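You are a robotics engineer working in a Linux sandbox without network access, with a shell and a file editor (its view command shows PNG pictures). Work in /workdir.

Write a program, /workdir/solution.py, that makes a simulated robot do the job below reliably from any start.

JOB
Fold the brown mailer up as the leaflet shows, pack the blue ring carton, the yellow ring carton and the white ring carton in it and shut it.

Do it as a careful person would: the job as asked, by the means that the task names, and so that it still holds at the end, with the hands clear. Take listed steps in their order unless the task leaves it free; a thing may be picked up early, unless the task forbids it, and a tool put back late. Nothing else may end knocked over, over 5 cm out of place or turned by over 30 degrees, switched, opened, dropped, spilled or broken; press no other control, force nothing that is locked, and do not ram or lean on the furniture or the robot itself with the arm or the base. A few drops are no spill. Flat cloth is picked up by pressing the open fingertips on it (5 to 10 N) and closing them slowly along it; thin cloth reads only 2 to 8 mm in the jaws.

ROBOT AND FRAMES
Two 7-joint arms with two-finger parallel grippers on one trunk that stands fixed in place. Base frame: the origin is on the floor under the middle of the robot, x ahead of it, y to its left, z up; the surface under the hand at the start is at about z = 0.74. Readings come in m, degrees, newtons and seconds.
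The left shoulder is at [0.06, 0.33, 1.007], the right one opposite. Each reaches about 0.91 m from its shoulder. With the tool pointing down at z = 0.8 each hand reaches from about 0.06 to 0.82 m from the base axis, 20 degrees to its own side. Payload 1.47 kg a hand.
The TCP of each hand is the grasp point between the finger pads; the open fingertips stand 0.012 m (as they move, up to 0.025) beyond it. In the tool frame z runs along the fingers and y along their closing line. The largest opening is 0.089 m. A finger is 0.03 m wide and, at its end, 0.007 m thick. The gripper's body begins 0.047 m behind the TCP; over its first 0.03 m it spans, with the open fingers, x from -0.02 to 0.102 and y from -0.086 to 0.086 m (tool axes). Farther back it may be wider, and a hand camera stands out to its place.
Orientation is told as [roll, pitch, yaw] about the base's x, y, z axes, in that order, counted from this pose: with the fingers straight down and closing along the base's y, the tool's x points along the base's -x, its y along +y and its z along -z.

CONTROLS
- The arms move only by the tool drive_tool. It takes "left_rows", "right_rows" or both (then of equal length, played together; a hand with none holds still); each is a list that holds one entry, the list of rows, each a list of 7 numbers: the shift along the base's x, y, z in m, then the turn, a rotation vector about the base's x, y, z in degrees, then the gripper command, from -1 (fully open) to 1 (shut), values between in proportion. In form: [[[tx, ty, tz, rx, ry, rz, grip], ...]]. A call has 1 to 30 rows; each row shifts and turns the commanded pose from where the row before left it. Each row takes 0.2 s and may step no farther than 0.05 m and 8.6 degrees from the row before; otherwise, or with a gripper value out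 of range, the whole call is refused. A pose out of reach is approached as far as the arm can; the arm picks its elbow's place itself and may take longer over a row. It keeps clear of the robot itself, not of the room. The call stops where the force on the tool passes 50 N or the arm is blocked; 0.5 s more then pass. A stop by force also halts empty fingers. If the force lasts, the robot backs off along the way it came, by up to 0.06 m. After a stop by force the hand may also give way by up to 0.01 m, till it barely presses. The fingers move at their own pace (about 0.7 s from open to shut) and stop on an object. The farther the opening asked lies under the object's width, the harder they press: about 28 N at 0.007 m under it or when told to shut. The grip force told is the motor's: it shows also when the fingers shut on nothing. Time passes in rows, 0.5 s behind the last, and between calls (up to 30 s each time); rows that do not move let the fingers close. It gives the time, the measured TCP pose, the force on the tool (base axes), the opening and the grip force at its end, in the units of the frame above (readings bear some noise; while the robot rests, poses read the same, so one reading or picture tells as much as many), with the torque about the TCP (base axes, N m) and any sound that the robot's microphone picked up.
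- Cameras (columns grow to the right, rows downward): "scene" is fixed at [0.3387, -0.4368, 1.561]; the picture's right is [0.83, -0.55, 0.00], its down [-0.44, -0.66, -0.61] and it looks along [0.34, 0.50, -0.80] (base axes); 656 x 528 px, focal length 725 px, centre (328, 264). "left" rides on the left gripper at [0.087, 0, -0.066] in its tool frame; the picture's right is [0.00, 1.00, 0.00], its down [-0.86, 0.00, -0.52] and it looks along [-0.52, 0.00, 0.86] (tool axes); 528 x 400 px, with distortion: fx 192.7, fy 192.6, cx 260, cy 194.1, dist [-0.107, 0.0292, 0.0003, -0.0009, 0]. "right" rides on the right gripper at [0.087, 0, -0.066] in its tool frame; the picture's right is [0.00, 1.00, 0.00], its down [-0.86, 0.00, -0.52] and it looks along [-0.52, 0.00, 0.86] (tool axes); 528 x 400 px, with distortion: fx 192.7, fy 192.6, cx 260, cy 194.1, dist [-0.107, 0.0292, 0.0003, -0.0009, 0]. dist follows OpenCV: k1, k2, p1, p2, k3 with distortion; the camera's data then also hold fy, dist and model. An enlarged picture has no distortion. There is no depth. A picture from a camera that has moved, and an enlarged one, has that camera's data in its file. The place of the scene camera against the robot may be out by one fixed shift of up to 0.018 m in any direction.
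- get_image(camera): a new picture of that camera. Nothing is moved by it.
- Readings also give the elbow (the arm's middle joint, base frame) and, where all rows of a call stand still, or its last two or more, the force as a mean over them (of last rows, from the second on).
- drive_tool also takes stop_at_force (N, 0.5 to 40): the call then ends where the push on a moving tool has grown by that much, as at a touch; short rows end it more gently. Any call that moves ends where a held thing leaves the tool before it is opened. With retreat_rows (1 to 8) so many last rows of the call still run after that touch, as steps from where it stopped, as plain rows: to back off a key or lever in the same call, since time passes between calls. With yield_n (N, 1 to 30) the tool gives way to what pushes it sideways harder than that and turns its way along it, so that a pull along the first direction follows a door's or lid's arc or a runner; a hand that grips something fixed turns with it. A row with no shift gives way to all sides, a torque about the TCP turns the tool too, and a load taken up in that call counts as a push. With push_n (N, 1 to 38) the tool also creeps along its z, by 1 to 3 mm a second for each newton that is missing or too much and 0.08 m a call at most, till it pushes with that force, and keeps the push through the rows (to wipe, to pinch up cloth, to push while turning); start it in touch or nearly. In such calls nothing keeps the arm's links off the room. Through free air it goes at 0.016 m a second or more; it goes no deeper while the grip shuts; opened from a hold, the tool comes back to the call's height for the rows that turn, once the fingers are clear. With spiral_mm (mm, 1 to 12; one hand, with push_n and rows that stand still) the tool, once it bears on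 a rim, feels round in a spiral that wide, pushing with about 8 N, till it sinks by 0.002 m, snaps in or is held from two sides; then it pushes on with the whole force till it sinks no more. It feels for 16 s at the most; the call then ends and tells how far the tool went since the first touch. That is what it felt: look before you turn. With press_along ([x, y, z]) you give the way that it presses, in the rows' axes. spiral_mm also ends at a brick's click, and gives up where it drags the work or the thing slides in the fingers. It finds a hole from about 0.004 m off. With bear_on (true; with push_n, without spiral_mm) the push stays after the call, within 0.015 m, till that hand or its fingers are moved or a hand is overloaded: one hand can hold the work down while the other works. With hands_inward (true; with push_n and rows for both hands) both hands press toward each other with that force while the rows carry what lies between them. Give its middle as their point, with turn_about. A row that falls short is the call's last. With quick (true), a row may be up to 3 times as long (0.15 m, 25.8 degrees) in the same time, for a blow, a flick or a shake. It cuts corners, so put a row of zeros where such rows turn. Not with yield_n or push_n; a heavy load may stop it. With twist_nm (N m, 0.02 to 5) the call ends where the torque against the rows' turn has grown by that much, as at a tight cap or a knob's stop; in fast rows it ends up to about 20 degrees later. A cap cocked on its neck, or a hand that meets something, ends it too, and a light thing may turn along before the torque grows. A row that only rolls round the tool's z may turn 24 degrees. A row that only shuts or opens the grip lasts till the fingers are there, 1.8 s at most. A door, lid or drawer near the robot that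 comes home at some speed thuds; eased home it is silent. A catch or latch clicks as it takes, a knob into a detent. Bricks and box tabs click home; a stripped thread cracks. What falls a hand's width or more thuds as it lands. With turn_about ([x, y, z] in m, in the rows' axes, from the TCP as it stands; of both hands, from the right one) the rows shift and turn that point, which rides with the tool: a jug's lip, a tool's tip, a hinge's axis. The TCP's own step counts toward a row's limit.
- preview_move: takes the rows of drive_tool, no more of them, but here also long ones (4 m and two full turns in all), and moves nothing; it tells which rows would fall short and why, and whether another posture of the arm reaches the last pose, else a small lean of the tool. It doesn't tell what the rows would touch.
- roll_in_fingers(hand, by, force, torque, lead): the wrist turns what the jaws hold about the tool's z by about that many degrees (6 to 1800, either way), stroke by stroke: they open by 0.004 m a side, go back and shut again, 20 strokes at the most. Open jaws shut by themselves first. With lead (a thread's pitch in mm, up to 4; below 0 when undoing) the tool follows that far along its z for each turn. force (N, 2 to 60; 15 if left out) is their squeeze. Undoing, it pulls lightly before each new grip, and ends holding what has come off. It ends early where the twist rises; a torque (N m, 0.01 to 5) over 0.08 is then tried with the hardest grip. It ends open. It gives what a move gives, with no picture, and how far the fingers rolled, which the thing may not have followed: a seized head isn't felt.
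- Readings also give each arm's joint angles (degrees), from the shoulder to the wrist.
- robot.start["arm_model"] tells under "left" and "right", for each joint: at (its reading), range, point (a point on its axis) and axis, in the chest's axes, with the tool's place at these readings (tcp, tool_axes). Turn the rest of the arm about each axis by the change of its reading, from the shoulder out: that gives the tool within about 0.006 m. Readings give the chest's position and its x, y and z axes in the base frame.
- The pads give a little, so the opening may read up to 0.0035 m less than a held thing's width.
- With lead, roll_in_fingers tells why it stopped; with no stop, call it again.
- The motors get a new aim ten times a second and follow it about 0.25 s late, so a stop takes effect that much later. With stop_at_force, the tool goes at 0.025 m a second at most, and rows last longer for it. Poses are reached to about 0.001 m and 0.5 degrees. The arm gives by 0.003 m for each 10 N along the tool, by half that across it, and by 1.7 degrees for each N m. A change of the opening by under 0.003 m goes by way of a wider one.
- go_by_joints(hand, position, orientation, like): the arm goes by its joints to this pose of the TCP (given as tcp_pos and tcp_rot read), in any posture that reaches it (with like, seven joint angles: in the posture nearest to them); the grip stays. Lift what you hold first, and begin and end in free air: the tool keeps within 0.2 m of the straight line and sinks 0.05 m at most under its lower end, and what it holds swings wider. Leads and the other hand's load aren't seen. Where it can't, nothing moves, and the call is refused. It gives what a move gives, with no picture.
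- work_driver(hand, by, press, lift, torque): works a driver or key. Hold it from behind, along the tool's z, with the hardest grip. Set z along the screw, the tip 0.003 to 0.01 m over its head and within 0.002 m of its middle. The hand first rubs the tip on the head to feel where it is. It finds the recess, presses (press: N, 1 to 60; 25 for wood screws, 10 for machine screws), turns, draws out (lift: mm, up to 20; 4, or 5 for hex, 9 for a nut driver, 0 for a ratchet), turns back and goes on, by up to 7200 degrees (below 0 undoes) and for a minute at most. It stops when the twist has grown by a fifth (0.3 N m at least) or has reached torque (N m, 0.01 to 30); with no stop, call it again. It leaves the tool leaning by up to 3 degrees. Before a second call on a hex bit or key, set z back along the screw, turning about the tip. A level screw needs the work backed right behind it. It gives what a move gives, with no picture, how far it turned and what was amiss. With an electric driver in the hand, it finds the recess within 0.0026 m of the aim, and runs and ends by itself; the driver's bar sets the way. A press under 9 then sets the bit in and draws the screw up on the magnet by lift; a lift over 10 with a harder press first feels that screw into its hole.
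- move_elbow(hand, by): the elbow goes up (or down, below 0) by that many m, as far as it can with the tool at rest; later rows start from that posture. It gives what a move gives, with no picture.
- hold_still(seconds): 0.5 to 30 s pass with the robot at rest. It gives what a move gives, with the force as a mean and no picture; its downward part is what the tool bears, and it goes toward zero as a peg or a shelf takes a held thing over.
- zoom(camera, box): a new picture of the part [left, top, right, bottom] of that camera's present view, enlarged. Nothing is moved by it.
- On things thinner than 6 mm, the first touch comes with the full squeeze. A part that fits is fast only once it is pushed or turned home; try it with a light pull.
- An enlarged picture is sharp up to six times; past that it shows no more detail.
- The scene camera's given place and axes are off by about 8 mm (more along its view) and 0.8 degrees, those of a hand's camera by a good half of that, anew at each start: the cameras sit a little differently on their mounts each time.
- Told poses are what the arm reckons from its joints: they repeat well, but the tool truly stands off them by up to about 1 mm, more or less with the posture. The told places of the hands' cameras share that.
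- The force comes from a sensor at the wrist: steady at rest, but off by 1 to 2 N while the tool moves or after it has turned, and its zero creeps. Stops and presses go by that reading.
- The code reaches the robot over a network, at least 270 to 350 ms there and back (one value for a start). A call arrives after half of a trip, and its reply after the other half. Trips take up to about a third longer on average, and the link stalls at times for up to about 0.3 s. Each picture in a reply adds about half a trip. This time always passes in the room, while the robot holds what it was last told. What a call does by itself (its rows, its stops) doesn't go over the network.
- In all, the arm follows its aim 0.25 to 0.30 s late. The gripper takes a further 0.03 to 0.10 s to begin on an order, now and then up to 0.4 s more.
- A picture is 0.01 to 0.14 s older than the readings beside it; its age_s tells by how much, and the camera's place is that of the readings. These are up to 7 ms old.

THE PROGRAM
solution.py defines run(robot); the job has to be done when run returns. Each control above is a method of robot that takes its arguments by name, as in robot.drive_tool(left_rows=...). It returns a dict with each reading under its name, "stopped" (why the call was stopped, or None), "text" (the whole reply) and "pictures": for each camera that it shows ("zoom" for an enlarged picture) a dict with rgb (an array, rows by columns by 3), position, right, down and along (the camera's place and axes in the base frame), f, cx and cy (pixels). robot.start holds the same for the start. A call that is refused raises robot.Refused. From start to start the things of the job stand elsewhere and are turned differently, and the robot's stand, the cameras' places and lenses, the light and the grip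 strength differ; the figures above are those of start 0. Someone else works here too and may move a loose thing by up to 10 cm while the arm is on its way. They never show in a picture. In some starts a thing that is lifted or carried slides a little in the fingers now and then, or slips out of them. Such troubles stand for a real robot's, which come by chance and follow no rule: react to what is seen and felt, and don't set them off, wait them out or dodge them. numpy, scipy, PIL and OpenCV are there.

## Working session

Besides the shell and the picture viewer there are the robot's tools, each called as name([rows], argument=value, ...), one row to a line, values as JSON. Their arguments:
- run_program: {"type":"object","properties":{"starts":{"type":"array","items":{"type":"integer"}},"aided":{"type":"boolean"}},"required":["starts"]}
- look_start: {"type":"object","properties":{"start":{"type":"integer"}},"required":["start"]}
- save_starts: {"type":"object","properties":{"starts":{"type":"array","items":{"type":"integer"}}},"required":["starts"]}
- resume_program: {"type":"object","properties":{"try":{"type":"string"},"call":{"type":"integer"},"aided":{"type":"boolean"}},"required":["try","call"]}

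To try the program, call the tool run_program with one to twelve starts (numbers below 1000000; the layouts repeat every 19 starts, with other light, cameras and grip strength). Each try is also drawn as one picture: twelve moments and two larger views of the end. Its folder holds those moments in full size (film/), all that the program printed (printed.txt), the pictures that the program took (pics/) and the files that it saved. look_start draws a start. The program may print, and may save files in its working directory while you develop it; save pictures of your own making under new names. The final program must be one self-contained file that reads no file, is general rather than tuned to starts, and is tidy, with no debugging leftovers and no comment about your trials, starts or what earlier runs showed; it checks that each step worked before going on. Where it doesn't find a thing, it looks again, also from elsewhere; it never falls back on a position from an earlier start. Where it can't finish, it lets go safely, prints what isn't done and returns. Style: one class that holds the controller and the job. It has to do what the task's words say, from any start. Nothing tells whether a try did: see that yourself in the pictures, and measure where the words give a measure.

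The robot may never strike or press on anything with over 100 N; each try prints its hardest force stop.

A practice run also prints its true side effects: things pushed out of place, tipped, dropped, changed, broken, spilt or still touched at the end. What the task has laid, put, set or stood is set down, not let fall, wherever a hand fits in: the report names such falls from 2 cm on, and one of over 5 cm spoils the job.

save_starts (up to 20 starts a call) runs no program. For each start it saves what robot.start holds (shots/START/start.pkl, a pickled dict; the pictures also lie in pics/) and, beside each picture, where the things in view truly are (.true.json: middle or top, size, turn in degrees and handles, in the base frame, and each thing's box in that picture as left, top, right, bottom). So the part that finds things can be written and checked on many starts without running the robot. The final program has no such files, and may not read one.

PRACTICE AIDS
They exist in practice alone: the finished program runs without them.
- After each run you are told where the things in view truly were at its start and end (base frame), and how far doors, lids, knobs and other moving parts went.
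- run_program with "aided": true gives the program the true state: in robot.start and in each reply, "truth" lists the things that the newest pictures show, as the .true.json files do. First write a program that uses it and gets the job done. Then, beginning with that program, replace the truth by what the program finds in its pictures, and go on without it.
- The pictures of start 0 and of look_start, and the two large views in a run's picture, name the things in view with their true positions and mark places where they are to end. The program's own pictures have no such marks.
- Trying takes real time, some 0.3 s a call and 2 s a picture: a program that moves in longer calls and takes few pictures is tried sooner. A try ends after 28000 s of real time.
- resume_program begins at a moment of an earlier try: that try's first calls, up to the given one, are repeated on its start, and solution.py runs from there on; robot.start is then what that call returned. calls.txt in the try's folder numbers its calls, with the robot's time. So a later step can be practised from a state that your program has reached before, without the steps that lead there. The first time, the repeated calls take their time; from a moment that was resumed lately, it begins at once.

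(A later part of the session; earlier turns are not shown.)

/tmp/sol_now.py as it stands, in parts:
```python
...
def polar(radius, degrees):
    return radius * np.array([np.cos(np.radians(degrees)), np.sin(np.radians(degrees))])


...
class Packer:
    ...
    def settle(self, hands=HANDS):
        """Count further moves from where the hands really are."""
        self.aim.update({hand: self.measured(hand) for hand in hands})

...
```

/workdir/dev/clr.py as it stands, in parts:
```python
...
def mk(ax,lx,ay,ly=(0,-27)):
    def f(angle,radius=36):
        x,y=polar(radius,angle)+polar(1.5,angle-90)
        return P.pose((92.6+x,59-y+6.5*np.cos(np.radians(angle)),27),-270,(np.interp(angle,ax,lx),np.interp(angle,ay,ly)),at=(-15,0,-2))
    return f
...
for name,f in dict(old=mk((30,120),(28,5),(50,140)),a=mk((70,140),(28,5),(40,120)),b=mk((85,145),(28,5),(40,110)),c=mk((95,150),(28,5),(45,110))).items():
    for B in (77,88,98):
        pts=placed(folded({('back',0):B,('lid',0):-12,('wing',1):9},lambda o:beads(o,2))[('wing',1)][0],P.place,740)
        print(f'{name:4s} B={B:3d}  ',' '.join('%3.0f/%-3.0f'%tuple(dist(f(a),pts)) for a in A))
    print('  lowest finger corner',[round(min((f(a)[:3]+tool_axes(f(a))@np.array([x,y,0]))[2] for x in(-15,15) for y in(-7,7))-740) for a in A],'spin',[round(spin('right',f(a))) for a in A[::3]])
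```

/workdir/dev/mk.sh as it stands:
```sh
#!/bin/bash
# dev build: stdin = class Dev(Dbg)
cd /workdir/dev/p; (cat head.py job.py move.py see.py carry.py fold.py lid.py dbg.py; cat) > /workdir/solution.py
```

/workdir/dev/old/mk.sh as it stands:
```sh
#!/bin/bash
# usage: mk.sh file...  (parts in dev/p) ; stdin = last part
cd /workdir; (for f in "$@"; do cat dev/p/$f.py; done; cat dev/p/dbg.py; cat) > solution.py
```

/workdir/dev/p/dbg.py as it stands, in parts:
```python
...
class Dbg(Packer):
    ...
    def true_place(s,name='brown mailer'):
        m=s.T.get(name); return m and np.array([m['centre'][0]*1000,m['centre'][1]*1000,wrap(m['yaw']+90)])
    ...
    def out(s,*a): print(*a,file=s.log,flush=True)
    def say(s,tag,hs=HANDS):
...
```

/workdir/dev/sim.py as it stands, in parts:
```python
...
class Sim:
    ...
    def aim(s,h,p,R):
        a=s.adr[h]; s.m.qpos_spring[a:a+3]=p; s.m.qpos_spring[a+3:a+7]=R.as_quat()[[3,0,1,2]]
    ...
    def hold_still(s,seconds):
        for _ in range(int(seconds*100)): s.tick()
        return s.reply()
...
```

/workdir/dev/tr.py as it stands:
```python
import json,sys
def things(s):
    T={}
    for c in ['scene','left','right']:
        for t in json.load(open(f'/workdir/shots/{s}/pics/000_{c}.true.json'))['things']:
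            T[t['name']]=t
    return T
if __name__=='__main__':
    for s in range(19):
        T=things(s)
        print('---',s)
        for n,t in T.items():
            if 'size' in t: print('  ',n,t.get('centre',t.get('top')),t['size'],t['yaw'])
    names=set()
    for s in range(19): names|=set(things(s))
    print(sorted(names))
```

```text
truly, at the start (base frame, m): brown mailer middle [0.602, -0.201, 0.741], turned 16.0 degrees; blue ring carton middle [0.499, 0.282, 0.754], turned 166.0 degrees; brown mailer inside top [0.601, -0.197, 0.743], turned 16.0 degrees; yellow ring carton middle [0.707, 0.187, 0.754], turned 62.0 degrees; white ring carton middle [0.514, -0.432, 0.754], turned 150.0 degrees; brown mailer tuck flap middle [0.532, 0.037, 0.741], turned to -0.0 degrees (shut 90.0, open 0.0); brown mailer lid middle [0.554, -0.039, 0.741], turned to -0.0 degrees (shut 90.0, open 0.0); brown mailer left lid wing middle [0.454, -0.068, 0.741], turned to 0.0 degrees (shut 90.0, open 0.0); brown mailer right lid wing middle [0.654, -0.009, 0.741], turned to 0.0 degrees (shut 90.0, open 0.0); brown mailer back wall middle [0.578, -0.119, 0.741], turned to -0.0 degrees (shut 90.0, open 0.0); brown mailer left inner wall middle [0.425, -0.253, 0.741], turned to 0.0 degrees (shut 90.0, open 0.0); brown mailer left wall top middle [0.454, -0.245, 0.741], turned to 0.0 degrees (shut 90.0, open 0.0); brown mailer left outer wall middle [0.483, -0.236, 0.741], turned to -0.0 degrees (shut 90.0, open 0.0); brown mailer left back ear middle [0.465, -0.154, 0.741], turned to 0.0 degrees (shut 90.0, open 0.0); brown mailer right back ear middle [0.691, -0.088, 0.741], turned to 0.0 degrees (shut 90.0, open 0.0); steel flask middle [0.615, 0.405, 0.807], turned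 -90.0 degrees
truly, at the end (base frame, m): brown mailer right wall top middle [0.482, -0.088, 0.797], turned to 89.3 degrees (shut 90.0, open 0.0); brown mailer left wall top middle [0.481, 0.097, 0.797], turned to 89.4 degrees (shut 90.0, open 0.0); brown mailer right outer wall middle [0.482, -0.091, 0.769], turned to 89.5 degrees (shut 90.0, open 0.0); brown mailer right lid wing middle [0.482, -0.08, 0.774], turned to 88.9 degrees (shut 90.0, open 0.0); brown mailer right inner wall middle [0.482, -0.084, 0.77], turned to 90.0 degrees (shut 90.0, open 0.0); brown mailer left outer wall middle [0.481, 0.101, 0.769], turned to 89.5 degrees (shut 90.0, open 0.0); brown mailer left lid wing middle [0.481, 0.089, 0.774], turned to 91.0 degrees (shut 90.0, open 0.0); brown mailer left inner wall middle [0.481, 0.094, 0.77], turned to 89.9 degrees (shut 90.0, open 0.0); brown mailer lid middle [0.482, 0.005, 0.794], turned to 91.0 degrees (shut 90.0, open 0.0); brown mailer front wall middle [0.424, 0.004, 0.769], turned to 89.0 degrees (shut 90.0, open 0.0); brown mailer tuck flap middle [0.427, 0.004, 0.768], turned to 88.6 degrees (shut 90.0, open 0.0); brown mailer back wall middle [0.538, 0.005, 0.769], turned to 91.4 degrees (shut 90.0, open 0.0); steel flask middle [0.615, 0.405, 0.807], turned -90.0 degrees; sprue base middle [0.615, 0.59, 0.793], turned -90.0 degrees
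truly, parts that move: brown mailer tuck flap turns from 90 (shut) to 0 (open) degrees: -0 at the start, -0 to 109.7 on the way, 88.6 at the end; brown mailer lid turns from 90 (shut) to 0 (open) degrees: -0 at the start, -38.6 to 91 on the way, 91 at the end; brown mailer left lid wing turns from 90 (shut) to 0 (open) degrees: 0 at the start, 0 to 172 on the way, 91 at the end; brown mailer right lid wing turns from 90 (shut) to 0 (open) degrees: 0 at the start, 0 to 172 on the way, 88.9 at the end; brown mailer back wall turns from 90 (shut) to 0 (open) degrees: -0 at the start, -0.3 to 147 on the way, 91.4 at the end; brown mailer left inner wall turns from 90 (shut) to 0 (open) degrees: 0 at the start, 0 to 102.1 on the way, 89.9 at the end; brown mailer left wall top turns from 90 (shut) to 0 (open) degrees: 0 at the start, 0 to 92.6 on the way, 89.4 at the end; brown mailer left outer wall turns from 90 (shut) to 0 (open) degrees: -0 at the start, -0 to 90.4 on the way, 89.5 at the end
The mailer is packed and shut.

start 309: the program ran to its end; ended at 968 s after 431 calls; force stops 0; side effects: none; picture: runs/060_start309/film.png
truly, at the start (base frame, m): brown mailer middle [0.55, 0.038, 0.741], turned -90.0 degrees; blue ring carton middle [0.608, 0.414, 0.754], turned -159.0 degrees; brown mailer inside top [0.554, 0.038, 0.743], turned -90.0 degrees; yellow ring carton middle [0.652, 0.272, 0.754], turned 158.0 degrees; white ring carton middle [0.548, -0.255, 0.754], turned -45.0 degrees; brown mailer right front ear middle [0.465, -0.079, 0.741], turned to -0.0 degrees (shut 90.0, open 0.0); brown mailer right inner wall middle [0.549, -0.147, 0.741], turned to 0.0 degrees (shut 90.0, open 0.0); brown mailer right wall top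 middle [0.549, -0.116, 0.741], turned to 0.0 degrees (shut 90.0, open 0.0); brown mailer right outer wall middle [0.549, -0.085, 0.741], turned to -0.0 degrees (shut 90.0, open 0.0); brown mailer front wall middle [0.465, 0.039, 0.741], turned to 0.0 degrees (shut 90.0, open 0.0); brown mailer left front ear middle [0.467, 0.156, 0.741], turned to -0.0 degrees (shut 90.0, open 0.0); brown mailer right back ear middle [0.633, -0.08, 0.741], turned to 0.0 degrees (shut 90.0, open 0.0); brown mailer left inner wall middle [0.551, 0.223, 0.741], turned to 0.0 degrees (shut 90.0, open 0.0); brown mailer left wall top middle [0.551, 0.192, 0.741], turned to 0.0 degrees (shut 90.0, open 0.0); brown mailer left outer wall middle [0.551, 0.162, 0.741], turned to -0.0 degrees (shut 90.0, open 0.0); brown mailer back wall middle [0.635, 0.038, 0.741], turned to -0.0 degrees (shut 90.0, open 0.0)
truly, at the end (base frame, m): brown mailer right wall top middle [0.452, -0.095, 0.797], turned to 89.2 degrees (shut 90.0, open 0.0); brown mailer left wall top middle [0.457, 0.09, 0.797], turned to 89.5 degrees (shut 90.0, open 0.0); brown mailer right outer wall middle [0.452, -0.098, 0.769], turned to 89.5 degrees (shut 90.0, open 0.0); brown mailer right lid wing middle [0.452, -0.087, 0.775], turned to 88.8 degrees (shut 90.0, open 0.0); brown mailer right inner wall middle [0.452, -0.091, 0.77], turned to 90.1 degrees (shut 90.0, open 0.0); brown mailer left outer wall middle [0.457, 0.094, 0.769], turned to 89.5 degrees (shut 90.0, open 0.0); brown mailer left lid wing middle [0.456, 0.083, 0.775], turned to 88.8 degrees (shut 90.0, open 0.0); brown mailer left inner wall middle [0.457, 0.087, 0.77], turned to 89.7 degrees (shut 90.0, open 0.0); brown mailer lid middle [0.455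, -0.002, 0.795], turned to 90.1 degrees (shut 90.0, open 0.0); brown mailer tuck flap middle [0.4, -0.001, 0.769], turned to 89.4 degrees (shut 90.0, open 0.0); brown mailer front wall middle [0.397, -0.001, 0.769], turned to 89.0 degrees (shut 90.0, open 0.0); brown mailer back wall middle [0.511, -0.004, 0.769], turned to 91.4 degrees (shut 90.0, open 0.0); steel flask middle [0.615, 0.555, 0.807], turned -90.0 degrees
truly, parts that move: brown mailer right front ear turns from 90 (shut) to 0 (open) degrees: -0 at the start, -3.2 to 166.3 on the way, 89.5 at the end; brown mailer right inner wall turns from 90 (shut) to 0 (open) degrees: 0 at the start, 0 to 108.4 on the way, 90.1 at the end; brown mailer right wall top turns from 90 (shut) to 0 (open) degrees: 0 at the start, 0 to 97 on the way, 89.2 at the end; brown mailer right outer wall turns from 90 (shut) to 0 (open) degrees: -0 at the start, -0 to 90.4 on the way, 89.5 at the end; brown mailer front wall turns from 90 (shut) to 0 (open) degrees: 0 at the start, -3.3 to 136.5 on the way, 89 at the end; brown mailer left front ear turns from 90 (shut) to 0 (open) degrees: -0 at the start, -3.2 to 158.7 on the way, 89.5 at the end; brown mailer right back ear turns from 90 (shut) to 0 (open) degrees: 0 at the start, -26 to 153.3 on the way, 89.5 at the end; brown mailer left inner wall turns from 90 (shut) to 0 (open) degrees: 0 at the start, 0 to 109.5 on the way, 89.7 at the end
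The mailer is packed and shut.

start 311: the program ran to its end; ended at 1078 s after 475 calls; force stops 0; side effects: none; picture: runs/060_start311/film.png
truly, at the start (base frame, m): brown mailer middle [0.565, 0.218, 0.741], turned -121.0 degrees; blue ring carton middle [0.553, 0.499, 0.754], turned -3.0 degrees; brown mailer inside top [0.569, 0.215, 0.743], turned -121.0 degrees; yellow ring carton middle [0.759, 0.317, 0.754], turned 150.0 degrees; white ring carton middle [0.695, -0.135, 0.754], turned 137.0 degrees; brown mailer right inner wall middle [0.47, 0.059, 0.741], turned to 0.0 degrees (shut 90.0, open 0.0); brown mailer right wall top middle [0.486, 0.085, 0.741], turned to 0.0 degrees (shut 90.0, open 0.0); brown mailer right outer wall middle [0.502, 0.112, 0.741], turned to -0.0 degrees (shut 90.0, open 0.0); brown mailer left front ear middle [0.555, 0.362, 0.741], turned to -0.0 degrees (shut 90.0, open 0.0); brown mailer right back ear middle [0.576, 0.074, 0.741], turned to 0.0 degrees (shut 90.0, open 0.0); brown mailer right front ear middle [0.433, 0.16, 0.741], turned to -0.0 degrees (shut 90.0, open 0.0); steel flask middle [0.665, 0.605, 0.807], turned -90.0 degrees; brown mailer front wall middle [0.493, 0.261, 0.741], turned to 0.0 degrees (shut 90.0, open 0.0); brown mailer right lid wing middle [0.657, 0.04, 0.741], turned to 0.0 degrees (shut 90.0, open 0.0); brown mailer left wall top middle [0.645, 0.35, 0.741], turned to 0.0 degrees (shut 90.0, open 0.0); brown mailer left outer wall middle [0.629, 0.323, 0.741], turned to -0.0 degrees (shut 90.0, open 0.0)
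truly, at the end (base frame, m): brown mailer right wall top middle [0.503, -0.096, 0.797], turned to 87.8 degrees (shut 90.0, open 0.0); brown mailer left wall top middle [0.511, 0.089, 0.797], turned to 89.0 degrees (shut 90.0, open 0.0); brown mailer right outer wall middle [0.502, -0.099, 0.769], turned to 89.5 degrees (shut 90.0, open 0.0); brown mailer right lid wing middle [0.503, -0.088, 0.774], turned to 88.9 degrees (shut 90.0, open 0.0); brown mailer right inner wall middle [0.503, -0.092, 0.77], turned to 91.4 degrees (shut 90.0, open 0.0); brown mailer left outer wall middle [0.512, 0.093, 0.769], turned to 89.5 degrees (shut 90.0, open 0.0); brown mailer left lid wing middle [0.511, 0.081, 0.774], turned to 88.9 degrees (shut 90.0, open 0.0); brown mailer left inner wall middle [0.511, 0.085, 0.77], turned to 90.3 degrees (shut 90.0, open 0.0); brown mailer lid middle [0.507, -0.003, 0.794], turned to 91.0 degrees (shut 90.0, open 0.0); brown mailer front wall middle [0.449, -0.001, 0.769], turned to 89.0 degrees (shut 90.0, open 0.0); brown mailer tuck flap middle [0.452, -0.001, 0.768], turned to 88.6 degrees (shut 90.0, open 0.0); brown mailer back wall middle [0.564, -0.006, 0.769], turned to 91.4 degrees (shut 90.0, open 0.0)
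truly, parts that move: brown mailer right inner wall turns from 90 (shut) to 0 (open) degrees: 0 at the start, 0 to 109.7 on the way, 91.4 at the end; brown mailer right wall top turns from 90 (shut) to 0 (open) degrees: 0 at the start, 0 to 94.9 on the way, 87.8 at the end; brown mailer right outer wall turns from 90 (shut) to 0 (open) degrees: -0 at the start, -0 to 90.4 on the way, 89.5 at the end; brown mailer left front ear turns from 90 (shut) to 0 (open) degrees: -0 at the start, -5.1 to 163.5 on the way, 89.5 at the end; brown mailer right back ear turns from 90 (shut) to 0 (open) degrees: 0 at the start, -22.1 to 155.3 on the way, 89.5 at the end; brown mailer right front ear turns from 90 (shut) to 0 (open) degrees: -0 at the start, -5 to 165.2 on the way, 89.5 at the end; brown mailer front wall turns from 90 (shut) to 0 (open) degrees: 0 at the start, -2.8 to 137.7 on the way, 89 at the end; brown mailer right lid wing turns from 90 (shut) to 0 (open) degrees: 0 at the start, 0 to 169.3 on the way, 88.9 at the end
A try to raise and roll the left side wall failed: the back wall did not come upright
The mailer is packed and shut.

start 312: the program ran to its end; ended at 1035 s after 478 calls; force stops 0; side effects: none; picture: runs/060_start312/film.png
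truly, at the start (base frame, m): brown mailer middle [0.675, -0.036, 0.741], turned 52.0 degrees; blue ring carton middle [0.593, 0.309, 0.754], turned 45.0 degrees; brown mailer inside top [0.672, -0.033, 0.743], turned 52.0 degrees; yellow ring carton middle [0.771, 0.264, 0.754], turned 45.0 degrees; white ring carton middle [0.58, -0.287, 0.754], turned 145.0 degrees; brown mailer left inner wall middle [0.56, -0.181, 0.741], turned to 0.0 degrees (shut 90.0, open 0.0); brown mailer left wall top middle [0.579, -0.157, 0.741], turned to 0.0 degrees (shut 90.0, open 0.0); brown mailer left front ear middle [0.667, -0.18, 0.741], turned to -0.0 degrees (shut 90.0, open 0.0); brown mailer left outer wall middle [0.598, -0.133, 0.741], turned to -0.0 degrees (shut 90.0, open 0.0); brown mailer tuck flap middle [0.48, 0.118, 0.741], turned to -0.0 degrees (shut 90.0, open 0.0); brown mailer left back ear middle [0.536, -0.076, 0.741], turned to 0.0 degrees (shut 90.0, open 0.0); brown mailer right lid wing middle [0.607, 0.152, 0.741], turned to 0.0 degrees (shut 90.0, open 0.0); brown mailer lid middle [0.543, 0.069, 0.741], turned to -0.0 degrees (shut 90.0, open 0.0); brown mailer front wall middle [0.741, -0.088, 0.741], turned to 0.0 degrees (shut 90.0, open 0.0); brown mailer left lid wing middle [0.477, -0.012, 0.741], turned to 0.0 degrees (shut 90.0, open 0.0); brown mailer back wall middle [0.608, 0.017, 0.741], turned to -0.0 degrees (shut 90.0, open 0.0)
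truly, at the end (base frame, m): brown mailer right wall top middle [0.547, -0.089, 0.797], turned to 87.8 degrees (shut 90.0, open 0.0); brown mailer left wall top middle [0.559, 0.096, 0.797], turned to 88.1 degrees (shut 90.0, open 0.0); brown mailer right outer wall middle [0.547, -0.093, 0.769], turned to 89.5 degrees (shut 90.0, open 0.0); brown mailer right lid wing middle [0.547, -0.081, 0.774], turned to 89.5 degrees (shut 90.0, open 0.0); brown mailer right inner wall middle [0.547, -0.086, 0.77], turned to 91.4 degrees (shut 90.0, open 0.0); brown mailer left outer wall middle [0.559, 0.099, 0.769], turned to 89.5 degrees (shut 90.0, open 0.0); brown mailer left lid wing middle [0.558, 0.088, 0.774], turned to 88.9 degrees (shut 90.0, open 0.0); brown mailer left inner wall middle [0.559, 0.092, 0.77], turned to 91.1 degrees (shut 90.0, open 0.0); brown mailer lid middle [0.553, 0.003, 0.794], turned to 91.0 degrees (shut 90.0, open 0.0); brown mailer front wall middle [0.495, 0.007, 0.769], turned to 89.0 degrees (shut 90.0, open 0.0); brown mailer tuck flap middle [0.498, 0.007, 0.768], turned to 88.6 degrees (shut 90.0, open 0.0); brown mailer back wall middle [0.61, -0.001, 0.769], turned to 91.4 degrees (shut 90.0, open 0.0); steel flask middle [0.715, 0.505, 0.807], turned -90.0 degrees
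truly, parts that move: brown mailer left inner wall turns from 90 (shut) to 0 (open) degrees: 0 at the start, 0 to 110.7 on the way, 91.1 at the end; brown mailer left wall top turns from 90 (shut) to 0 (open) degrees: 0 at the start, 0 to 91 on the way, 88.1 at the end; brown mailer left front ear turns from 90 (shut) to 0 (open) degrees: -0 at the start, -4.2 to 165.4 on the way, 89.5 at the end; brown mailer left outer wall turns from 90 (shut) to 0 (open) degrees: -0 at the start, -0 to 90.5 on the way, 89.5 at the end; brown mailer tuck flap turns from 90 (shut) to 0 (open) degrees: -0 at the start, -0.6 to 112.1 on the way, 88.6 at the end; brown mailer left back ear turns from 90 (shut) to 0 (open) degrees: 0 at the start, -7.3 to 155.7 on the way, 89.5 at the end; brown mailer right lid wing turns from 90 (shut) to 0 (open) degrees: 0 at the start, 0 to 171.7 on the way, 89.5 at the end; brown mailer lid turns from 90 (shut) to 0 (open) degrees: -0 at the start, -32.6 to 91 on the way, 91 at the end
A try to clear the white carton out of the way failed: stopped in row 8 (right hand): the held thing left the tool; the commanded pose is now the measured one
The mailer is packed and shut.

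start 313: the program ran to its end; ended at 1108 s after 488 calls; force stops 0; side effects: none; picture: runs/060_start313/film.png
truly, at the start (base frame, m): brown mailer middle [0.613, -0.125, 0.741], turned 131.0 degrees; blue ring carton middle [0.454, 0.315, 0.754], turned -16.0 degrees; brown mailer inside top [0.61, -0.128, 0.743], turned 131.0 degrees; yellow ring carton middle [0.6, 0.251, 0.754], turned -44.0 degrees; white ring carton middle [0.595, -0.439, 0.754], turned 4.0 degrees; brown mailer right lid wing middle [0.417, -0.157, 0.741], turned to 0.0 degrees (shut 90.0, open 0.0); brown mailer right inner wall middle [0.493, 0.014, 0.741], turned to 0.0 degrees (shut 90.0, open 0.0); brown mailer lid middle [0.486, -0.236, 0.741], turned to -0.0 degrees (shut 90.0, open 0.0); brown mailer tuck flap middle [0.426, -0.288, 0.741], turned to -0.0 degrees (shut 90.0, open 0.0); brown mailer right back ear middle [0.473, -0.091, 0.741], turned to 0.0 degrees (shut 90.0, open 0.0); brown mailer right wall top middle [0.512, -0.009, 0.741], turned to 0.0 degrees (shut 90.0, open 0.0); brown mailer back wall middle [0.549, -0.181, 0.741], turned to -0.0 degrees (shut 90.0, open 0.0); brown mailer right outer wall middle [0.533, -0.032, 0.741], turned to -0.0 degrees (shut 90.0, open 0.0); brown mailer right front ear middle [0.6, 0.018, 0.741], turned to -0.0 degrees (shut 90.0, open 0.0); steel flask middle [0.615, 0.405, 0.807], turned -90.0 degrees; brown mailer left lid wing middle [0.553, -0.316, 0.741], turned to 0.0 degrees (shut 90.0, open 0.0)
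truly, at the end (base frame, m): brown mailer right wall top middle [0.486, -0.087, 0.797], turned to 88.7 degrees (shut 90.0, open 0.0); brown mailer left wall top middle [0.493, 0.099, 0.797], turned to 88.1 degrees (shut 90.0, open 0.0); brown mailer right outer wall middle [0.486, -0.09, 0.769], turned to 89.5 degrees (shut 90.0, open 0.0); brown mailer right lid wing middle [0.486, -0.079, 0.774], turned to 88.9 degrees (shut 90.0, open 0.0); brown mailer right inner wall middle [0.486, -0.083, 0.77], turned to 90.6 degrees (shut 90.0, open 0.0); brown mailer left outer wall middle [0.494, 0.102, 0.769], turned to 89.5 degrees (shut 90.0, open 0.0); brown mailer left lid wing middle [0.493, 0.091, 0.774], turned to 88.9 degrees (shut 90.0, open 0.0); brown mailer left inner wall middle [0.493, 0.095, 0.77], turned to 91.1 degrees (shut 90.0, open 0.0); brown mailer lid middle [0.49, 0.006, 0.794], turned to 91.0 degrees (shut 90.0, open 0.0); brown mailer front wall middle [0.432, 0.008, 0.769], turned to 89.0 degrees (shut 90.0, open 0.0); brown mailer tuck flap middle [0.435, 0.008, 0.768], turned to 88.6 degrees (shut 90.0, open 0.0); brown mailer back wall middle [0.547, 0.004, 0.769], turned to 91.4 degrees (shut 90.0, open 0.0); steel flask middle [0.615, 0.405, 0.807], turned -90.0 degrees; sprue base middle [0.615, 0.59, 0.793], turned -90.0 degrees
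truly, parts that move: brown mailer right lid wing turns from 90 (shut) to 0 (open) degrees: 0 at the start, -0.6 to 169 on the way, 88.9 at the end; brown mailer right inner wall turns from 90 (shut) to 0 (open) degrees: 0 at the start, 0 to 107.1 on the way, 90.6 at the end; brown mailer lid turns from 90 (shut) to 0 (open) degrees: -0 at the start, -36.7 to 91 on the way, 91 at the end; brown mailer tuck flap turns from 90 (shut) to 0 (open) degrees: -0 at the start, -0 to 109.6 on the way, 88.6 at the end; brown mailer right back ear turns from 90 (shut) to 0 (open) degrees: 0 at the start, -22.2 to 156.5 on the way, 89.5 at the end; brown mailer right wall top turns from 90 (shut) to 0 (open) degrees: 0 at the start, 0 to 92.8 on the way, 88.7 at the end; brown mailer back wall turns from 90 (shut) to 0 (open) degrees: -0 at the start, -0.3 to 145.1 on the way, 91.4 at the end; brown mailer right outer wall turns from 90 (shut) to 0 (open) degrees: -0 at the start, -0 to 90.4 on the way, 89.5 at the end
A try to raise and roll the left side wall failed: the back wall did not come upright
A try to pack the blue carton failed: stopped in row 9 (left hand): the held thing left the tool; the commanded pose is now the measured one
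The mailer is packed and shut.
```

```bash
cd /workdir; cp solution.py dev/old/final_b.py; sed -n 165,304p runs/060_start310/calls.txt | sed 's/ s drive_tool//' | tr '\n' ';'; ls runs/060_start310/film; ls runs/060_start310/pics | grep png | tail -16 | tr '\n' ' '; grep -n "def bearing" -A22 dev/p/head.py
```

```text
165 362.3;166 363.9;167 367.7;168 370.4;169 371.4;170 372.6;171 373.8;172 375.9;173 376.1 s get_image;174 376.6 s get_image;175 379.8;176 382.9;177 384.3;178 385.5;179 386.7;180 388.8;181 390.2;182 396.1;183 399.3;184 401.9;185 404.2;186 408.0;187 410.6;188 412.4;189 413.9;190 415.1;191 417.1;192 417.4 s get_image;193 417.8 s get_image;194 420.4;195 423.4;196 424.8;197 426.0;198 427.3;199 428.5;200 434.8 s go_by_joints;201 436.7;202 440.1;203 442.0;204 443.6;205 447.4;206 449.7;207 451.9;208 456.3;209 457.8;210 463.8;211 466.2;212 467.8;213 469.4;214 470.9;215 473.1;216 475.0;217 479.1;218 481.3;219 482.8;220 484.2;221 485.6;222 487.1;223 488.5;224 489.7;225 491.3;226 493.2;227 494.2;228 495.4;229 496.4;230 497.4;231 498.5;232 500.2;233 501.3;234 502.3;235 503.4;236 505.7;237 506.0 s get_image;238 506.4 s get_image;239 512.0;240 515.1;241 516.5;242 517.7;243 518.9;244 520.8;245 524.3;246 526.1;247 527.8;248 531.6;249 534.0;250 536.0;251 540.5;252 542.4;253 543.7;254 546.1;255 547.5;256 549.1;257 550.8;258 552.2;259 554.5;260 556.7;261 560.1;262 562.9;263 564.3;264 566.6;265 568.0;266 570.2;267 571.2;268 573.0;269 574.5;270 576.8;271 577.8;272 579.0;273 580.2;274 582.5;275 582.8 s get_image;276 583.2 s get_image;277 588.9;278 591.9;279 593.4;280 594.6;281 595.8;282 597.6;283 601.1;284 602.9;285 604.5;286 608.4;287 610.8;288 612.8;289 617.2;290 618.7;291 620.1;292 622.5;293 624.1;294 625.8;295 627.4;296 628.8;297 630.7;298 633.3;299 636.2;300 637.2;301 638.5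;302 639.6;303 641.2;304 642.5;00_0s.png
01_26s.png
02_62s.png
03_86s.png
04_113s.png
05_145s.png
06_207s.png
07_263s.png
08_335s.png
09_417s.png
10_571s.png
11_643s.png
127_left.png 128_right.png 135_left.png 136_right.png 164_left.png 165_right.png 185_left.png 186_right.png 210_left.png 212_right.png 232_left.png 233_right.png 280_left.png 281_right.png 321_left.png 322_right.png 282:def bearing(hand, point):
283-    """The direction of a point from this hand's shoulder."""
284-    x, y = np.subtract(point[:2], SHOULDERS[hand])
285-    return np.degrees(np.arctan2(y, x))
286-
287-
288-def spin(hand, pose):
289-    """How far the wrist is wound at this pose; it runs from 5 to 355."""
290-    return SIGNS[hand] * (pose[3] - bearing(hand, pose))
291-
292-
293-def stretch(hand, pose):
294-    """How far the wrist stands out from the shoulder at this pose."""
295-    return np.linalg.norm(pose[:2] + 4.3 * pose[4:6] - SHOULDERS[hand])
296-
297-
298-def in_reach(hand, pose):
299-    return stretch(hand, pose) < 790 - 0.1 * pose[2]
```

View /workdir/runs/060_start310/film.png

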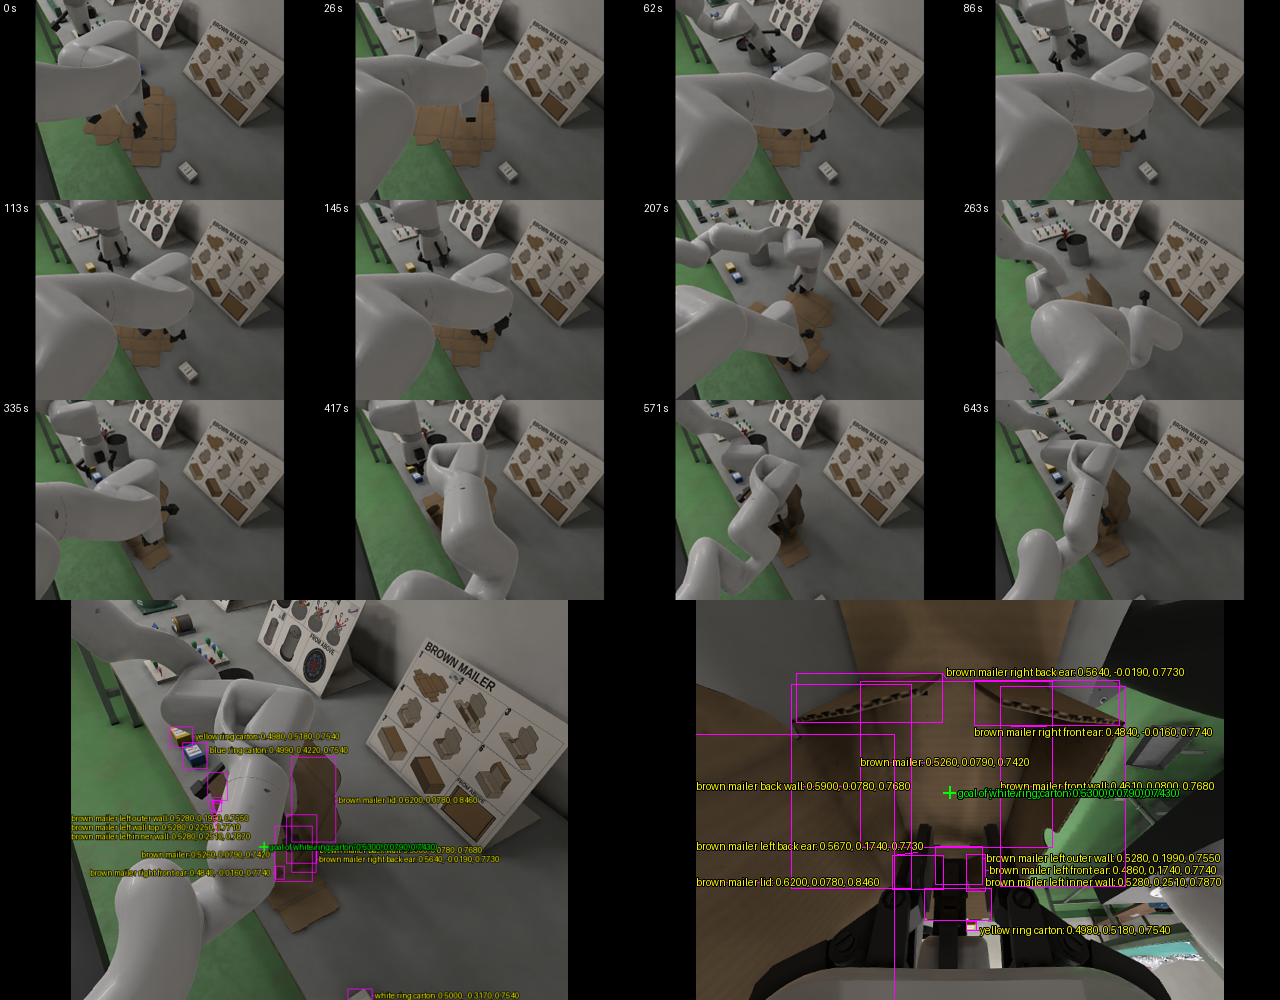

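```bash
cd /workdir/dev; cat > mprev.py <<'E'
class Dev(Dbg):
    def main(s):
        s.reading=s.robot.hold_still(seconds=0.5)
        s.aim['left'][6]=0; s.aim['right'][6]=7
        s.settle()
        for c in ('left','right','scene'): s.robot.get_image(camera=c)
        s.place=s.true_place(); s.say('start'); s.out({k:v for k,v in s.reading.items() if 'joint' in k or 'elbow' in k or 'tcp' in k})
        for h,g in (('left',1),('right',0.84)):
            for d in ((0,0,0),(0,0,.003),(0,0,.03),(0,0,.08),(0,.02,0),(0,-.02,0)):
                r=s.robot.preview_move(**{h+'_rows':[[[*d,0,0,0,g]]]}); s.out(h,d,r['text'][:230].replace('\n',' '))
E
./mk.sh < mprev.py; grep -n "arm\|wrist" sim.py | cut -c1-170 | head -20
```

```text
38:    j=f'<joint name="{n}" pos="{piv[0]/1000} {piv[1]/1000} 0" axis="{ax[0]} {ax[1]} 0" damping="0.002" armature="0.00002" stiffness="1" range="-180 {107 if n[1:] in ("
57:        f+=f'''<body pos="0 {s*.02} -0.0759" gravcomp="1"><joint name="{n}" axis="{s} 0 0" armature="0.005" damping="0.3" range="-5 49.55" solreflimit=".004 1"/>{yz("k
58:        <body pos="0 {s*.035465} 0.042039" gravcomp="1"><joint name="{n}f" axis="{-s} 0 0" armature="0.005"/><geom name="{n}plate" class="fing" mesh="{plate}"/>{yz("ri
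63:    <body gravcomp="1"><geom name="{h}body" contype="2" conaffinity="1" density="10" type="mesh" mesh="{h}body" rgba=".9 .9 .9 1"/><geom name="{h}wrist" density="10" t
92:        s.arm={h:Arm(st['arm_model'][h]) for h in H}; s.adr={h:m.jnt_qposadr[m.joint(h+'0').id] for h in H}
121:            e=s.arm[h].ik(s.cmd[h][0],s.cmd[h][1].as_matrix())
122:            if e>.001: s.note('REACH '+h+str([i+1 for i in range(7) if abs(s.arm[h].q[i]-s.arm[h].lim[i]).min()<.01]),e*1000)
123:            c=s.arm[h].caps(); C.append(np.array([[*(a+(b-a)*t),r] for a,b,r in c for t in np.linspace(0,1,8)]))
129:            N=('body','box','cam','pouter','mouter','wrist')
144:            r[h+'_gripper_width']=max(0,.0889-2*(.035465-.055*np.sin(np.arcsin(.035465/.055)-d.joint(h+'p').qpos[0]))); r[h+'_joint angles']=list(np.degrees(s.arm[h].
178:        a=s.arm[hand]; q0=a.q.copy(); a.q=np.clip(np.radians(like),*a.lim.T); R=rpy(*orientation)
190:    def cast(s,pos,V,arms=True):
193:            for a,b,r in s.arm[h].caps():
196:        sh=V.shape[:2]; V=V/np.linalg.norm(V,axis=2)[...,None]; n=sh[0]*sh[1]; gid=np.zeros(n,np.int32); dist=np.zeros(n); grp=np.array([1,arms,0,0,0,0],np.uint8)
205:        im=s.cast(c-v*1.2,v*1.2+w*(u[...,None]*r+t[...,None]*dn),arms=w>.4).copy(); cv2.putText(im,tag,(3,14),0,.5,(255,255,0)); s.frames.append(im)
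```

resume_program(try="060_start310", call=225, aided=true)

```text
start 310: the program ran to its end; ended at 498 s after 16 calls; force stops 0; side effects: mailer is still touched; mailer left front ear is still touched; mailer left back ear is still touched; mailer left side is still touched; picture: runs/061_start310/film.png
truly, at the start (base frame, m): brown mailer middle [0.59, 0.048, 0.741], turned 55.0 degrees; blue ring carton middle [0.7, 0.361, 0.754], turned -113.0 degrees; brown mailer inside top [0.586, 0.05, 0.743], turned 55.0 degrees; yellow ring carton middle [0.53, 0.318, 0.754], turned 27.0 degrees; white ring carton middle [0.583, -0.233, 0.754], turned -174.0 degrees; brown mailer left inner wall middle [0.485, -0.104, 0.741], turned to 0.0 degrees (shut 90.0, open 0.0); brown mailer left wall top middle [0.502, -0.079, 0.741], turned to 0.0 degrees (shut 90.0, open 0.0); brown mailer left outer wall middle [0.52, -0.054, 0.741], turned to -0.0 degrees (shut 90.0, open 0.0); brown mailer left back ear middle [0.454, -0.002, 0.741], turned to 0.0 degrees (shut 90.0, open 0.0); brown mailer right lid wing middle [0.509, 0.23, 0.741], turned to 0.0 degrees (shut 90.0, open 0.0); brown mailer left front ear middle [0.592, -0.097, 0.741], turned to -0.0 degrees (shut 90.0, open 0.0); brown mailer left lid wing middle [0.391, 0.058, 0.741], turned to 0.0 degrees (shut 90.0, open 0.0); steel flask middle [0.665, 0.505, 0.807], turned -90.0 degrees; brown mailer tuck flap middle [0.385, 0.189, 0.741], turned to -0.0 degrees (shut 90.0, open 0.0); brown mailer right back ear middle [0.588, 0.192, 0.741], turned to 0.0 degrees (shut 90.0, open 0.0); brown mailer lid middle [0.451, 0.143, 0.741], turned to -0.0 degrees (shut 90.0, open 0.0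)
truly, at the end (base frame, m): brown mailer middle [0.523, 0.066, 0.741], turned -89.0 degrees; blue ring carton middle [0.499, 0.422, 0.754], turned 180.0 degrees; brown mailer inside top [0.527, 0.066, 0.743], turned -89.0 degrees; white ring carton middle [0.5, -0.317, 0.754], turned 180.0 degrees; brown mailer left back ear middle [0.552, 0.159, 0.767], turned to 90.7 degrees (shut 90.0, open 0.0); brown mailer left outer wall middle [0.52, 0.187, 0.754], turned to 25.7 degrees (shut 90.0, open 0.0); brown mailer left front ear middle [0.49, 0.157, 0.767], turned to 90.9 degrees (shut 90.0, open 0.0); brown mailer front wall middle [0.467, 0.065, 0.769], turned to 92.4 degrees (shut 90.0, open 0.0); brown mailer left wall top middle [0.52, 0.215, 0.767], turned to 1.3 degrees (shut 90.0, open 0.0); brown mailer back wall middle [0.58, 0.068, 0.769], turned to 92.2 degrees (shut 90.0, open 0.0); brown mailer left inner wall middle [0.519, 0.241, 0.781], turned to 1.3 degrees (shut 90.0, open 0.0); brown mailer right front ear middle [0.494, -0.03, 0.767], turned to 83.6 degrees (shut 90.0, open 0.0); brown mailer right back ear middle [0.557, -0.03, 0.767], turned to 80.2 degrees (shut 90.0, open 0.0); brown mailer lid middle [0.588, 0.068, 0.852], turned to -11.4 degrees (shut 90.0, open 0.0); brown mailer right outer wall middle [0.526, -0.057, 0.742], turned to 0.2 degrees (shut 90.0, open 0.0); brown mailer right lid wing middle [0.587, -0.037, 0.853], turned to 8.7 degrees (shut 90.0, open 0.0)
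truly, parts that move: brown mailer left inner wall turns from 90 (shut) to 0 (open) degrees: 0 at the start, 0 to 6.2 on the way, 1.3 at the end; brown mailer left wall top turns from 90 (shut) to 0 (open) degrees: 0 at the start, 0 to 7 on the way, 1.3 at the end; brown mailer left outer wall turns from 90 (shut) to 0 (open) degrees: -0 at the start, -0 to 83.6 on the way, 25.7 at the end; brown mailer left back ear turns from 90 (shut) to 0 (open) degrees: 0 at the start, -5.6 to 156.4 on the way, 90.7 at the end; brown mailer right lid wing turns from 90 (shut) to 0 (open) degrees: 0 at the start, 0 to 14.7 on the way, 8.7 at the end; brown mailer left front ear turns from 90 (shut) to 0 (open) degrees: -0 at the start, -4.5 to 165.2 on the way, 90.9 at the end; brown mailer left lid wing turns from 90 (shut) to 0 (open) degrees: 0 at the start, 0 to 0.1 on the way, 0 at the end; brown mailer tuck flap turns from 90 (shut) to 0 (open) degrees: -0 at the start, -0 to -0 on the way, 0 at the end
```

```bash
cd /workdir; cat runs/061_start310/log.txt | cut -c1-520
```

```text
4 start t493 L(-92 2 5)f(1 -1 11)w3.2 R(11 -2 5)f(1 0 1) M(0 0 1)0/0 F=92 B=92 lid=-11 Lfe=91 Lbe=91 Lo=26 Lt=1 Li=1 Rfe=84 Rbe=80 Rw=9 b(499 422 754 270 0) y(498 518 754 90 0) w(500 -317 754 270 0) 
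{'left_tcp_pos': [0.5235, 0.1579, 0.7691], 'left_tcp_rot': [0.0, -0.2, 2.2], 'left_joint angles': [-16.9, 28.9, 37.7, 122.0, -28.9, 37.8, -137.2], 'left_elbow': [0.2401, 0.3511, 1.243], 'right_tcp_pos': [0.521, 0.0503, 0.7696], 'right_tcp_rot': [-0.4, -11.9, 92.7], 'right_joint angles': [26.4, 72.4, 32.4, 39.3, 156.9, -65.6, -48.7], 'right_elbow': [0.3101, -0.1751, 1.0529]}
left (0, 0, 0) every row is in reach
left (0, 0, 0.003) every row is in reach
left (0, 0, 0.03) every row is in reach
left (0, 0, 0.08) left hand would fall short: row 1 (row 1: the arm would meet the other arm; short by 0.04 m and 0.0 degrees; no clear posture reaches the last pose from here; it does with the tool turned by [-15.0, -1.0, 0.0] degrees about the ba
left (0, 0.02, 0) every row is in reach
left (0, -0.02, 0) left hand would fall short: row 1 (row 1: the arm would meet the other arm; short by 0.02 m and 0.0 degrees; no clear posture reaches the last pose from here; it does with the tool turned by [-15.0, -1.0, 0.0] degrees about the ba
right (0, 0, 0) every row is in reach
right (0, 0, 0.003) every row is in reach
right (0, 0, 0.03) every row is in reach
right (0, 0, 0.08) every row is in reach
right (0, 0.02, 0) right hand would fall short: row 1 (row 1: the arm would meet the other arm; short by 0.02 m and 0.0 degrees; another posture of the arm reaches the last pose)
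right (0, -0.02, 0) every row is in reach
16 END t493 L(-92 2 5)f(1 -1 11)w3.2 R(11 -2 5)f(1 0 1) 
FOLDS {'F': 92, 'B': 92, 'lid': -11, 'Lfe': 91, 'Lbe': 91, 'Lo': 26, 'Lt': 1, 'Li': 1, 'Lw': 0, 'Rfe': 84, 'Rbe': 80, 'Ro': 0, 'Rw': 9}
```

```bash
cd /workdir/dev; python - <<'E'
import glob,numpy as np
for r in sorted(glob.glob('../runs/05[25]_start*')):
    R=[eval(l) for l in open(r+'/rec.txt')]
    o=r[-3:]
    for i,h in enumerate('LR'):
        q=np.array([x[i][2] for x in R])[8:]; k=q[:,5].argmin(); m=abs(q[:,4]).argmax()
        o+=f' {h}: minJ6 {q[k,5]:.0f} (J5 {q[k,4]:.0f}) rot{np.round(R[k+8][i][1]).astype(int).tolist()} maxJ5 {q[m,4]:.0f} (J6 {q[m,5]:.0f})'
    if r[-3:] in ('139','109','122','142','128','134','112'): print(o)
E
grep -n "class Arm" -A26 *.py | cut -c1-210 | cut -d- -f3- | head -34
```

```text
109 L: minJ6 -2 (J5 25) rot[27, -5, -91] maxJ5 -104 (J6 21) R: minJ6 1 (J5 -15) rot[-27, -5, 92] maxJ5 -90 (J6 11)
112 L: minJ6 -4 (J5 7) rot[27, -5, -90] maxJ5 -104 (J6 32) R: minJ6 -4 (J5 8) rot[-27, -5, 92] maxJ5 -104 (J6 15)
122 L: minJ6 3 (J5 12) rot[27, -4, -90] maxJ5 134 (J6 65) R: minJ6 -5 (J5 -67) rot[1, -35, 0] maxJ5 -67 (J6 -5)
128 L: minJ6 -2 (J5 21) rot[27, -5, -90] maxJ5 140 (J6 70) R: minJ6 1 (J5 -17) rot[-27, -5, 92] maxJ5 -95 (J6 10)
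134 L: minJ6 -5 (J5 11) rot[27, -5, -92] maxJ5 142 (J6 72) R: minJ6 -4 (J5 6) rot[-27, -5, 91] maxJ5 -103 (J6 19)
139 L: minJ6 -5 (J5 15) rot[27, -5, -89] maxJ5 138 (J6 68) R: minJ6 0 (J5 -50) rot[-5, 20, -180] maxJ5 71 (J6 64)
142 L: minJ6 -4 (J5 5) rot[27, -5, -90] maxJ5 145 (J6 72) R: minJ6 -5 (J5 93) rot[0, 30, -176] maxJ5 -103 (J6 16)
sim.py:11:class Arm:
    def __init__(s,m):
        s.q0=np.radians(m['at']); s.q=s.q0.copy(); s.lim=np.radians(m['range']); s.pt=np.array(m['point'])+[0,0,1.007]; s.ax=np.array(m['axis']); s.ax/=np.linalg.norm(s.ax,axis=1)[:,None]
        s.tcp=np.array(m['tcp'])+[0,0,1.007]; s.R=Rot.from_matrix(np.array(m['tool_axes']).T).as_matrix()
    def fk(s,q):
        R=np.eye(3); t=np.zeros(3); P=[];A=[]; Rs=Rot.from_rotvec(s.ax*(q-s.q0)[:,None]).as_matrix()
        for i in range(7):
            P.append(R@s.pt[i]+t); A.append(R@s.ax[i]); t=t+R@(s.pt[i]-Rs[i]@s.pt[i]); R=R@Rs[i]
        return R@s.tcp+t,R@s.R,np.array(P),np.array(A)
    def ik(s,p,R):
        q=s.q
        for it in range(40):
            a,B,P,A=s.fk(q); e=np.r_[p-a,0.2*Rot.from_matrix(R@B.T).as_rotvec()]
            if np.linalg.norm(e)<3e-4: break
            J=np.vstack([np.cross(A,a-P).T,0.2*A.T]); w=np.ones(7)
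            for _ in range(2):
                Jw=J*w; dq=w*(Jw.T@np.linalg.solve(Jw@Jw.T+1e-4*np.eye(6),e)); w=np.where((q+dq<s.lim[:,0])|(q+dq>s.lim[:,1]),0.02,w)
            if it==0: z=np.zeros(7); z[1]=-0.1*q[1]; dq+=z-np.linalg.pinv(J)@J@z
            q=np.clip(q+dq*min(1,0.3/abs(dq).max()),*s.lim.T)
        s.q=q; s.P=P; s.A=A; return np.linalg.norm(e)
    def caps(s):
        a,B,P,A=s.fk(s.q); z=B[:,2]; f=P[4]-A[4]*np.sign(A[4]@(P[4]-P[3]))*0.25
        return [(P[0]-[0,0,.26],P[0],.06),(P[1],P[2],.055),(P[2],P[3],.06),(P[3],f,.05),(f,P[4],.052),(P[4],a-z*.25,.048),(a-z*.255,a-z*.19,.042)]
def prism(name,poly,z0,z1,perm=(0,1,2)):
    v=np.array([[x,y,z] for x,y in poly for z in (z0,z1)])[:,perm]/1000
    MESH.append(f'<mesh name="{name}" vertex="{" ".join(f"{x:.5f}" for x in v.ravel())}"/>'); return name
def panel(n,poly,piv,ax,kids=''):
```

```bash
cd /workdir/dev; python - <<'E'
s=open('clr.py').read()
import re
s=re.sub(r"dict\(old=.*\)\.items\(\)","dict(old=mk((30,120),(28,5),(50,140)),b=mk((85,145),(28,5),(40,110)),d=mk((75,135),(28,5),(50,140)),e=mk((85,135),(28,5),(65,140)),g=mk((85,140),(30,5),(80,140))).items()",s)
s=s.replace("(77,88,98)","(88,)")
s=s[:s.index("    print('  lowest")]+"    print('  to shoulder',' '.join('%7.0f'%-(f(a)[4:6]@polar(1,38)) for a in A))\n"
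exec(s)
E
```

```text
                   0      16      32      47      63      79      95     111     127     142     158     174
old  B= 88    36/13   35/13   31/11   20/3     7/3    -2/9     3/19    7/31   12/41   15/46    8/39   -1/30 
  to shoulder      17      17      17      14      15      16      18      19      21      24      24      24
b    B= 88    36/13   35/13   31/12   26/13   18/19   11/27   11/34   16/43   13/43   15/45    8/39   -1/30 
  to shoulder      17      17      17      20      24      29      32      32      29      25      24      24
d    B= 88    36/13   35/13   31/12   26/10   19/12    8/15    2/19    7/28   10/39   15/46    8/39   -1/30 
  to shoulder      17      17      17      17      20      23      23      23      23      24      24      24
e    B= 88    36/13   35/13   31/12   26/10   19/7    10/11    0/15    5/24    9/37   15/46    8/39   -1/30 
  to shoulder      17      17      17      17      17      21      23      23      23      24      24      24
g    B= 88    38/16   37/17   34/15   29/13   22/10   14/6    -1/9     2/18    7/33   15/46    8/39   -1/30 
  to shoulder      18      18      18      18      18      18      21      22      23      24      24      24
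```

```bash
cd /workdir/dev; sed -n '52,64p;84,93p' sim.py | cut -c1-420
```

```text
def hand(h):
    f=''
    for s,c in ((1,'p'),(-1,'m')):
        n=h+c; yz=lambda nm,P,x:f'<geom name="{n+nm}" class="fing" mesh="{prism(n+nm,[(s*a,b) for a,b in P],-x,x,(2,0,1))}"/>'
        plate=prism(n+'plate',[(-16,5),(16,5),(16,42),(15,45),(12,46),(-12,46),(-15,45),(-16,42)],-s*11,-s*4.5,(0,2,1))
        f+=f'''<body pos="0 {s*.02} -0.0759" gravcomp="1"><joint name="{n}" axis="{s} 0 0" armature="0.005" damping="0.3" range="-5 49.55" solreflimit=".004 1"/>{yz("knuck",[(-5,4),(5,-4),(40,38),(31,46)],14.5)}
        <body pos="0 {s*.035465} 0.042039" gravcomp="1"><joint name="{n}f" axis="{-s} 0 0" armature="0.005"/><geom name="{n}plate" class="fing" mesh="{plate}"/>{yz("rib",[(-5,0),(2.5,0),(2.5,37),(-5,37)],8.5)}{yz("link",[(-4,-4),(11,-19),(20,-11),(3,5)],8.5)}</body></body><body pos="0 {s*.035} -0.0909" gravcomp="1"><joint name="{n}o" axis="{s} 0 0" armature="0.005"/>{yz("outer",[(0,0),(51,23),(40,45),(30,40)],7)}</bo
    v=[[x*a,y*b,z] for a,b,z in ((.025,.049,-.049),(.038,.049,-.14),(.038,.038,-.15)) for x,y in ((1,.7),(.7,1),(-1,.7),(-.7,1),(1,-.7),(.7,-1),(-1,-.7),(-.7,-1))]
    MESH.append(f'<mesh name="{h}body" vertex="{" ".join(str(x) for x in np.ravel(v))}"/>')
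    J=''.join(f'<joint name="{h}{i}" type="slide" axis="{a}" stiffness="{k}" damping="90"/>' for i,(a,k) in enumerate((("1 0 0",1600),("0 1 0",1600),("0 0 1",2300))))
    return f'''<body name="{h}" gravcomp="1">{J}<joint name="{h}b" type="ball" stiffness="33" damping="1"/><inertial pos="0 0 0" mass="1" diaginertia=".005 .005 .005"/>
    <body gravcomp="1"><geom name="{h}body" contype="2" conaffinity="1" density="10" type="mesh" mesh="{h}body" rgba=".9 .9 .9 1"/><geom name="{h}wrist" density="10" type="cylinder" size=".039 .03" pos="0 0 -.18" rgba=".8 .8 .8 1"/>
    <geom name="{h}box" type="box" size=".013 .018 .02" pos="-.045 0 -.103" rgba=".3 .3 .3 1"/><geom name="{h}cam" type="box" size=".0135 .015 .0125" pos=".094 0 -.082" euler="0 -31 0" rgba=".3 .3 .3 1"/>
        <contact>{"".join(f'<exclude body1="{c}o" body2="{c}i"/>' for c in "LR")}</contact>
        <actuator>{"".join(f'<position joint="{h}p" kp="45" forcerange="-3 3"/>' for h in H)}</actuator></mujoco>'''
        s.m=m=mujoco.MjModel.from_xml_string(xml); s.d=d=mujoco.MjData(m)
        x,y,a=pose or (*T['brown mailer']['centre'][:2],T['brown mailer']['yaw']); a=np.radians(a)/2
        d.qpos[:7]=[x,y,.7415,np.cos(a),0,0,np.sin(a)]
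        s.names=list(CRE); s.cj=np.array([m.joint(n).id for n in CRE]); s.cq=m.jnt_qposadr[s.cj]; s.L=np.array(list(CRE.values()))/1000
        dof=m.jnt_dofadr[s.cj]; m.dof_frictionloss[dof]=s.L*.06; m.dof_solimp[dof,:2]=.999,.9999; m.dof_solref[dof,0]=.004
        s.rest=np.zeros(len(CRE)); s.dmg=s.rest.copy()
        s.arm={h:Arm(st['arm_model'][h]) for h in H}; s.adr={h:m.jnt_qposadr[m.joint(h+'0').id] for h in H}
        s.cmd={h:[np.array(st[h+'_tcp_pos']),Rot.from_matrix(rpy(*st[h+'_tcp_rot'])),.0889] for h in H}; s.wc={h:.0889 for h in H}
```

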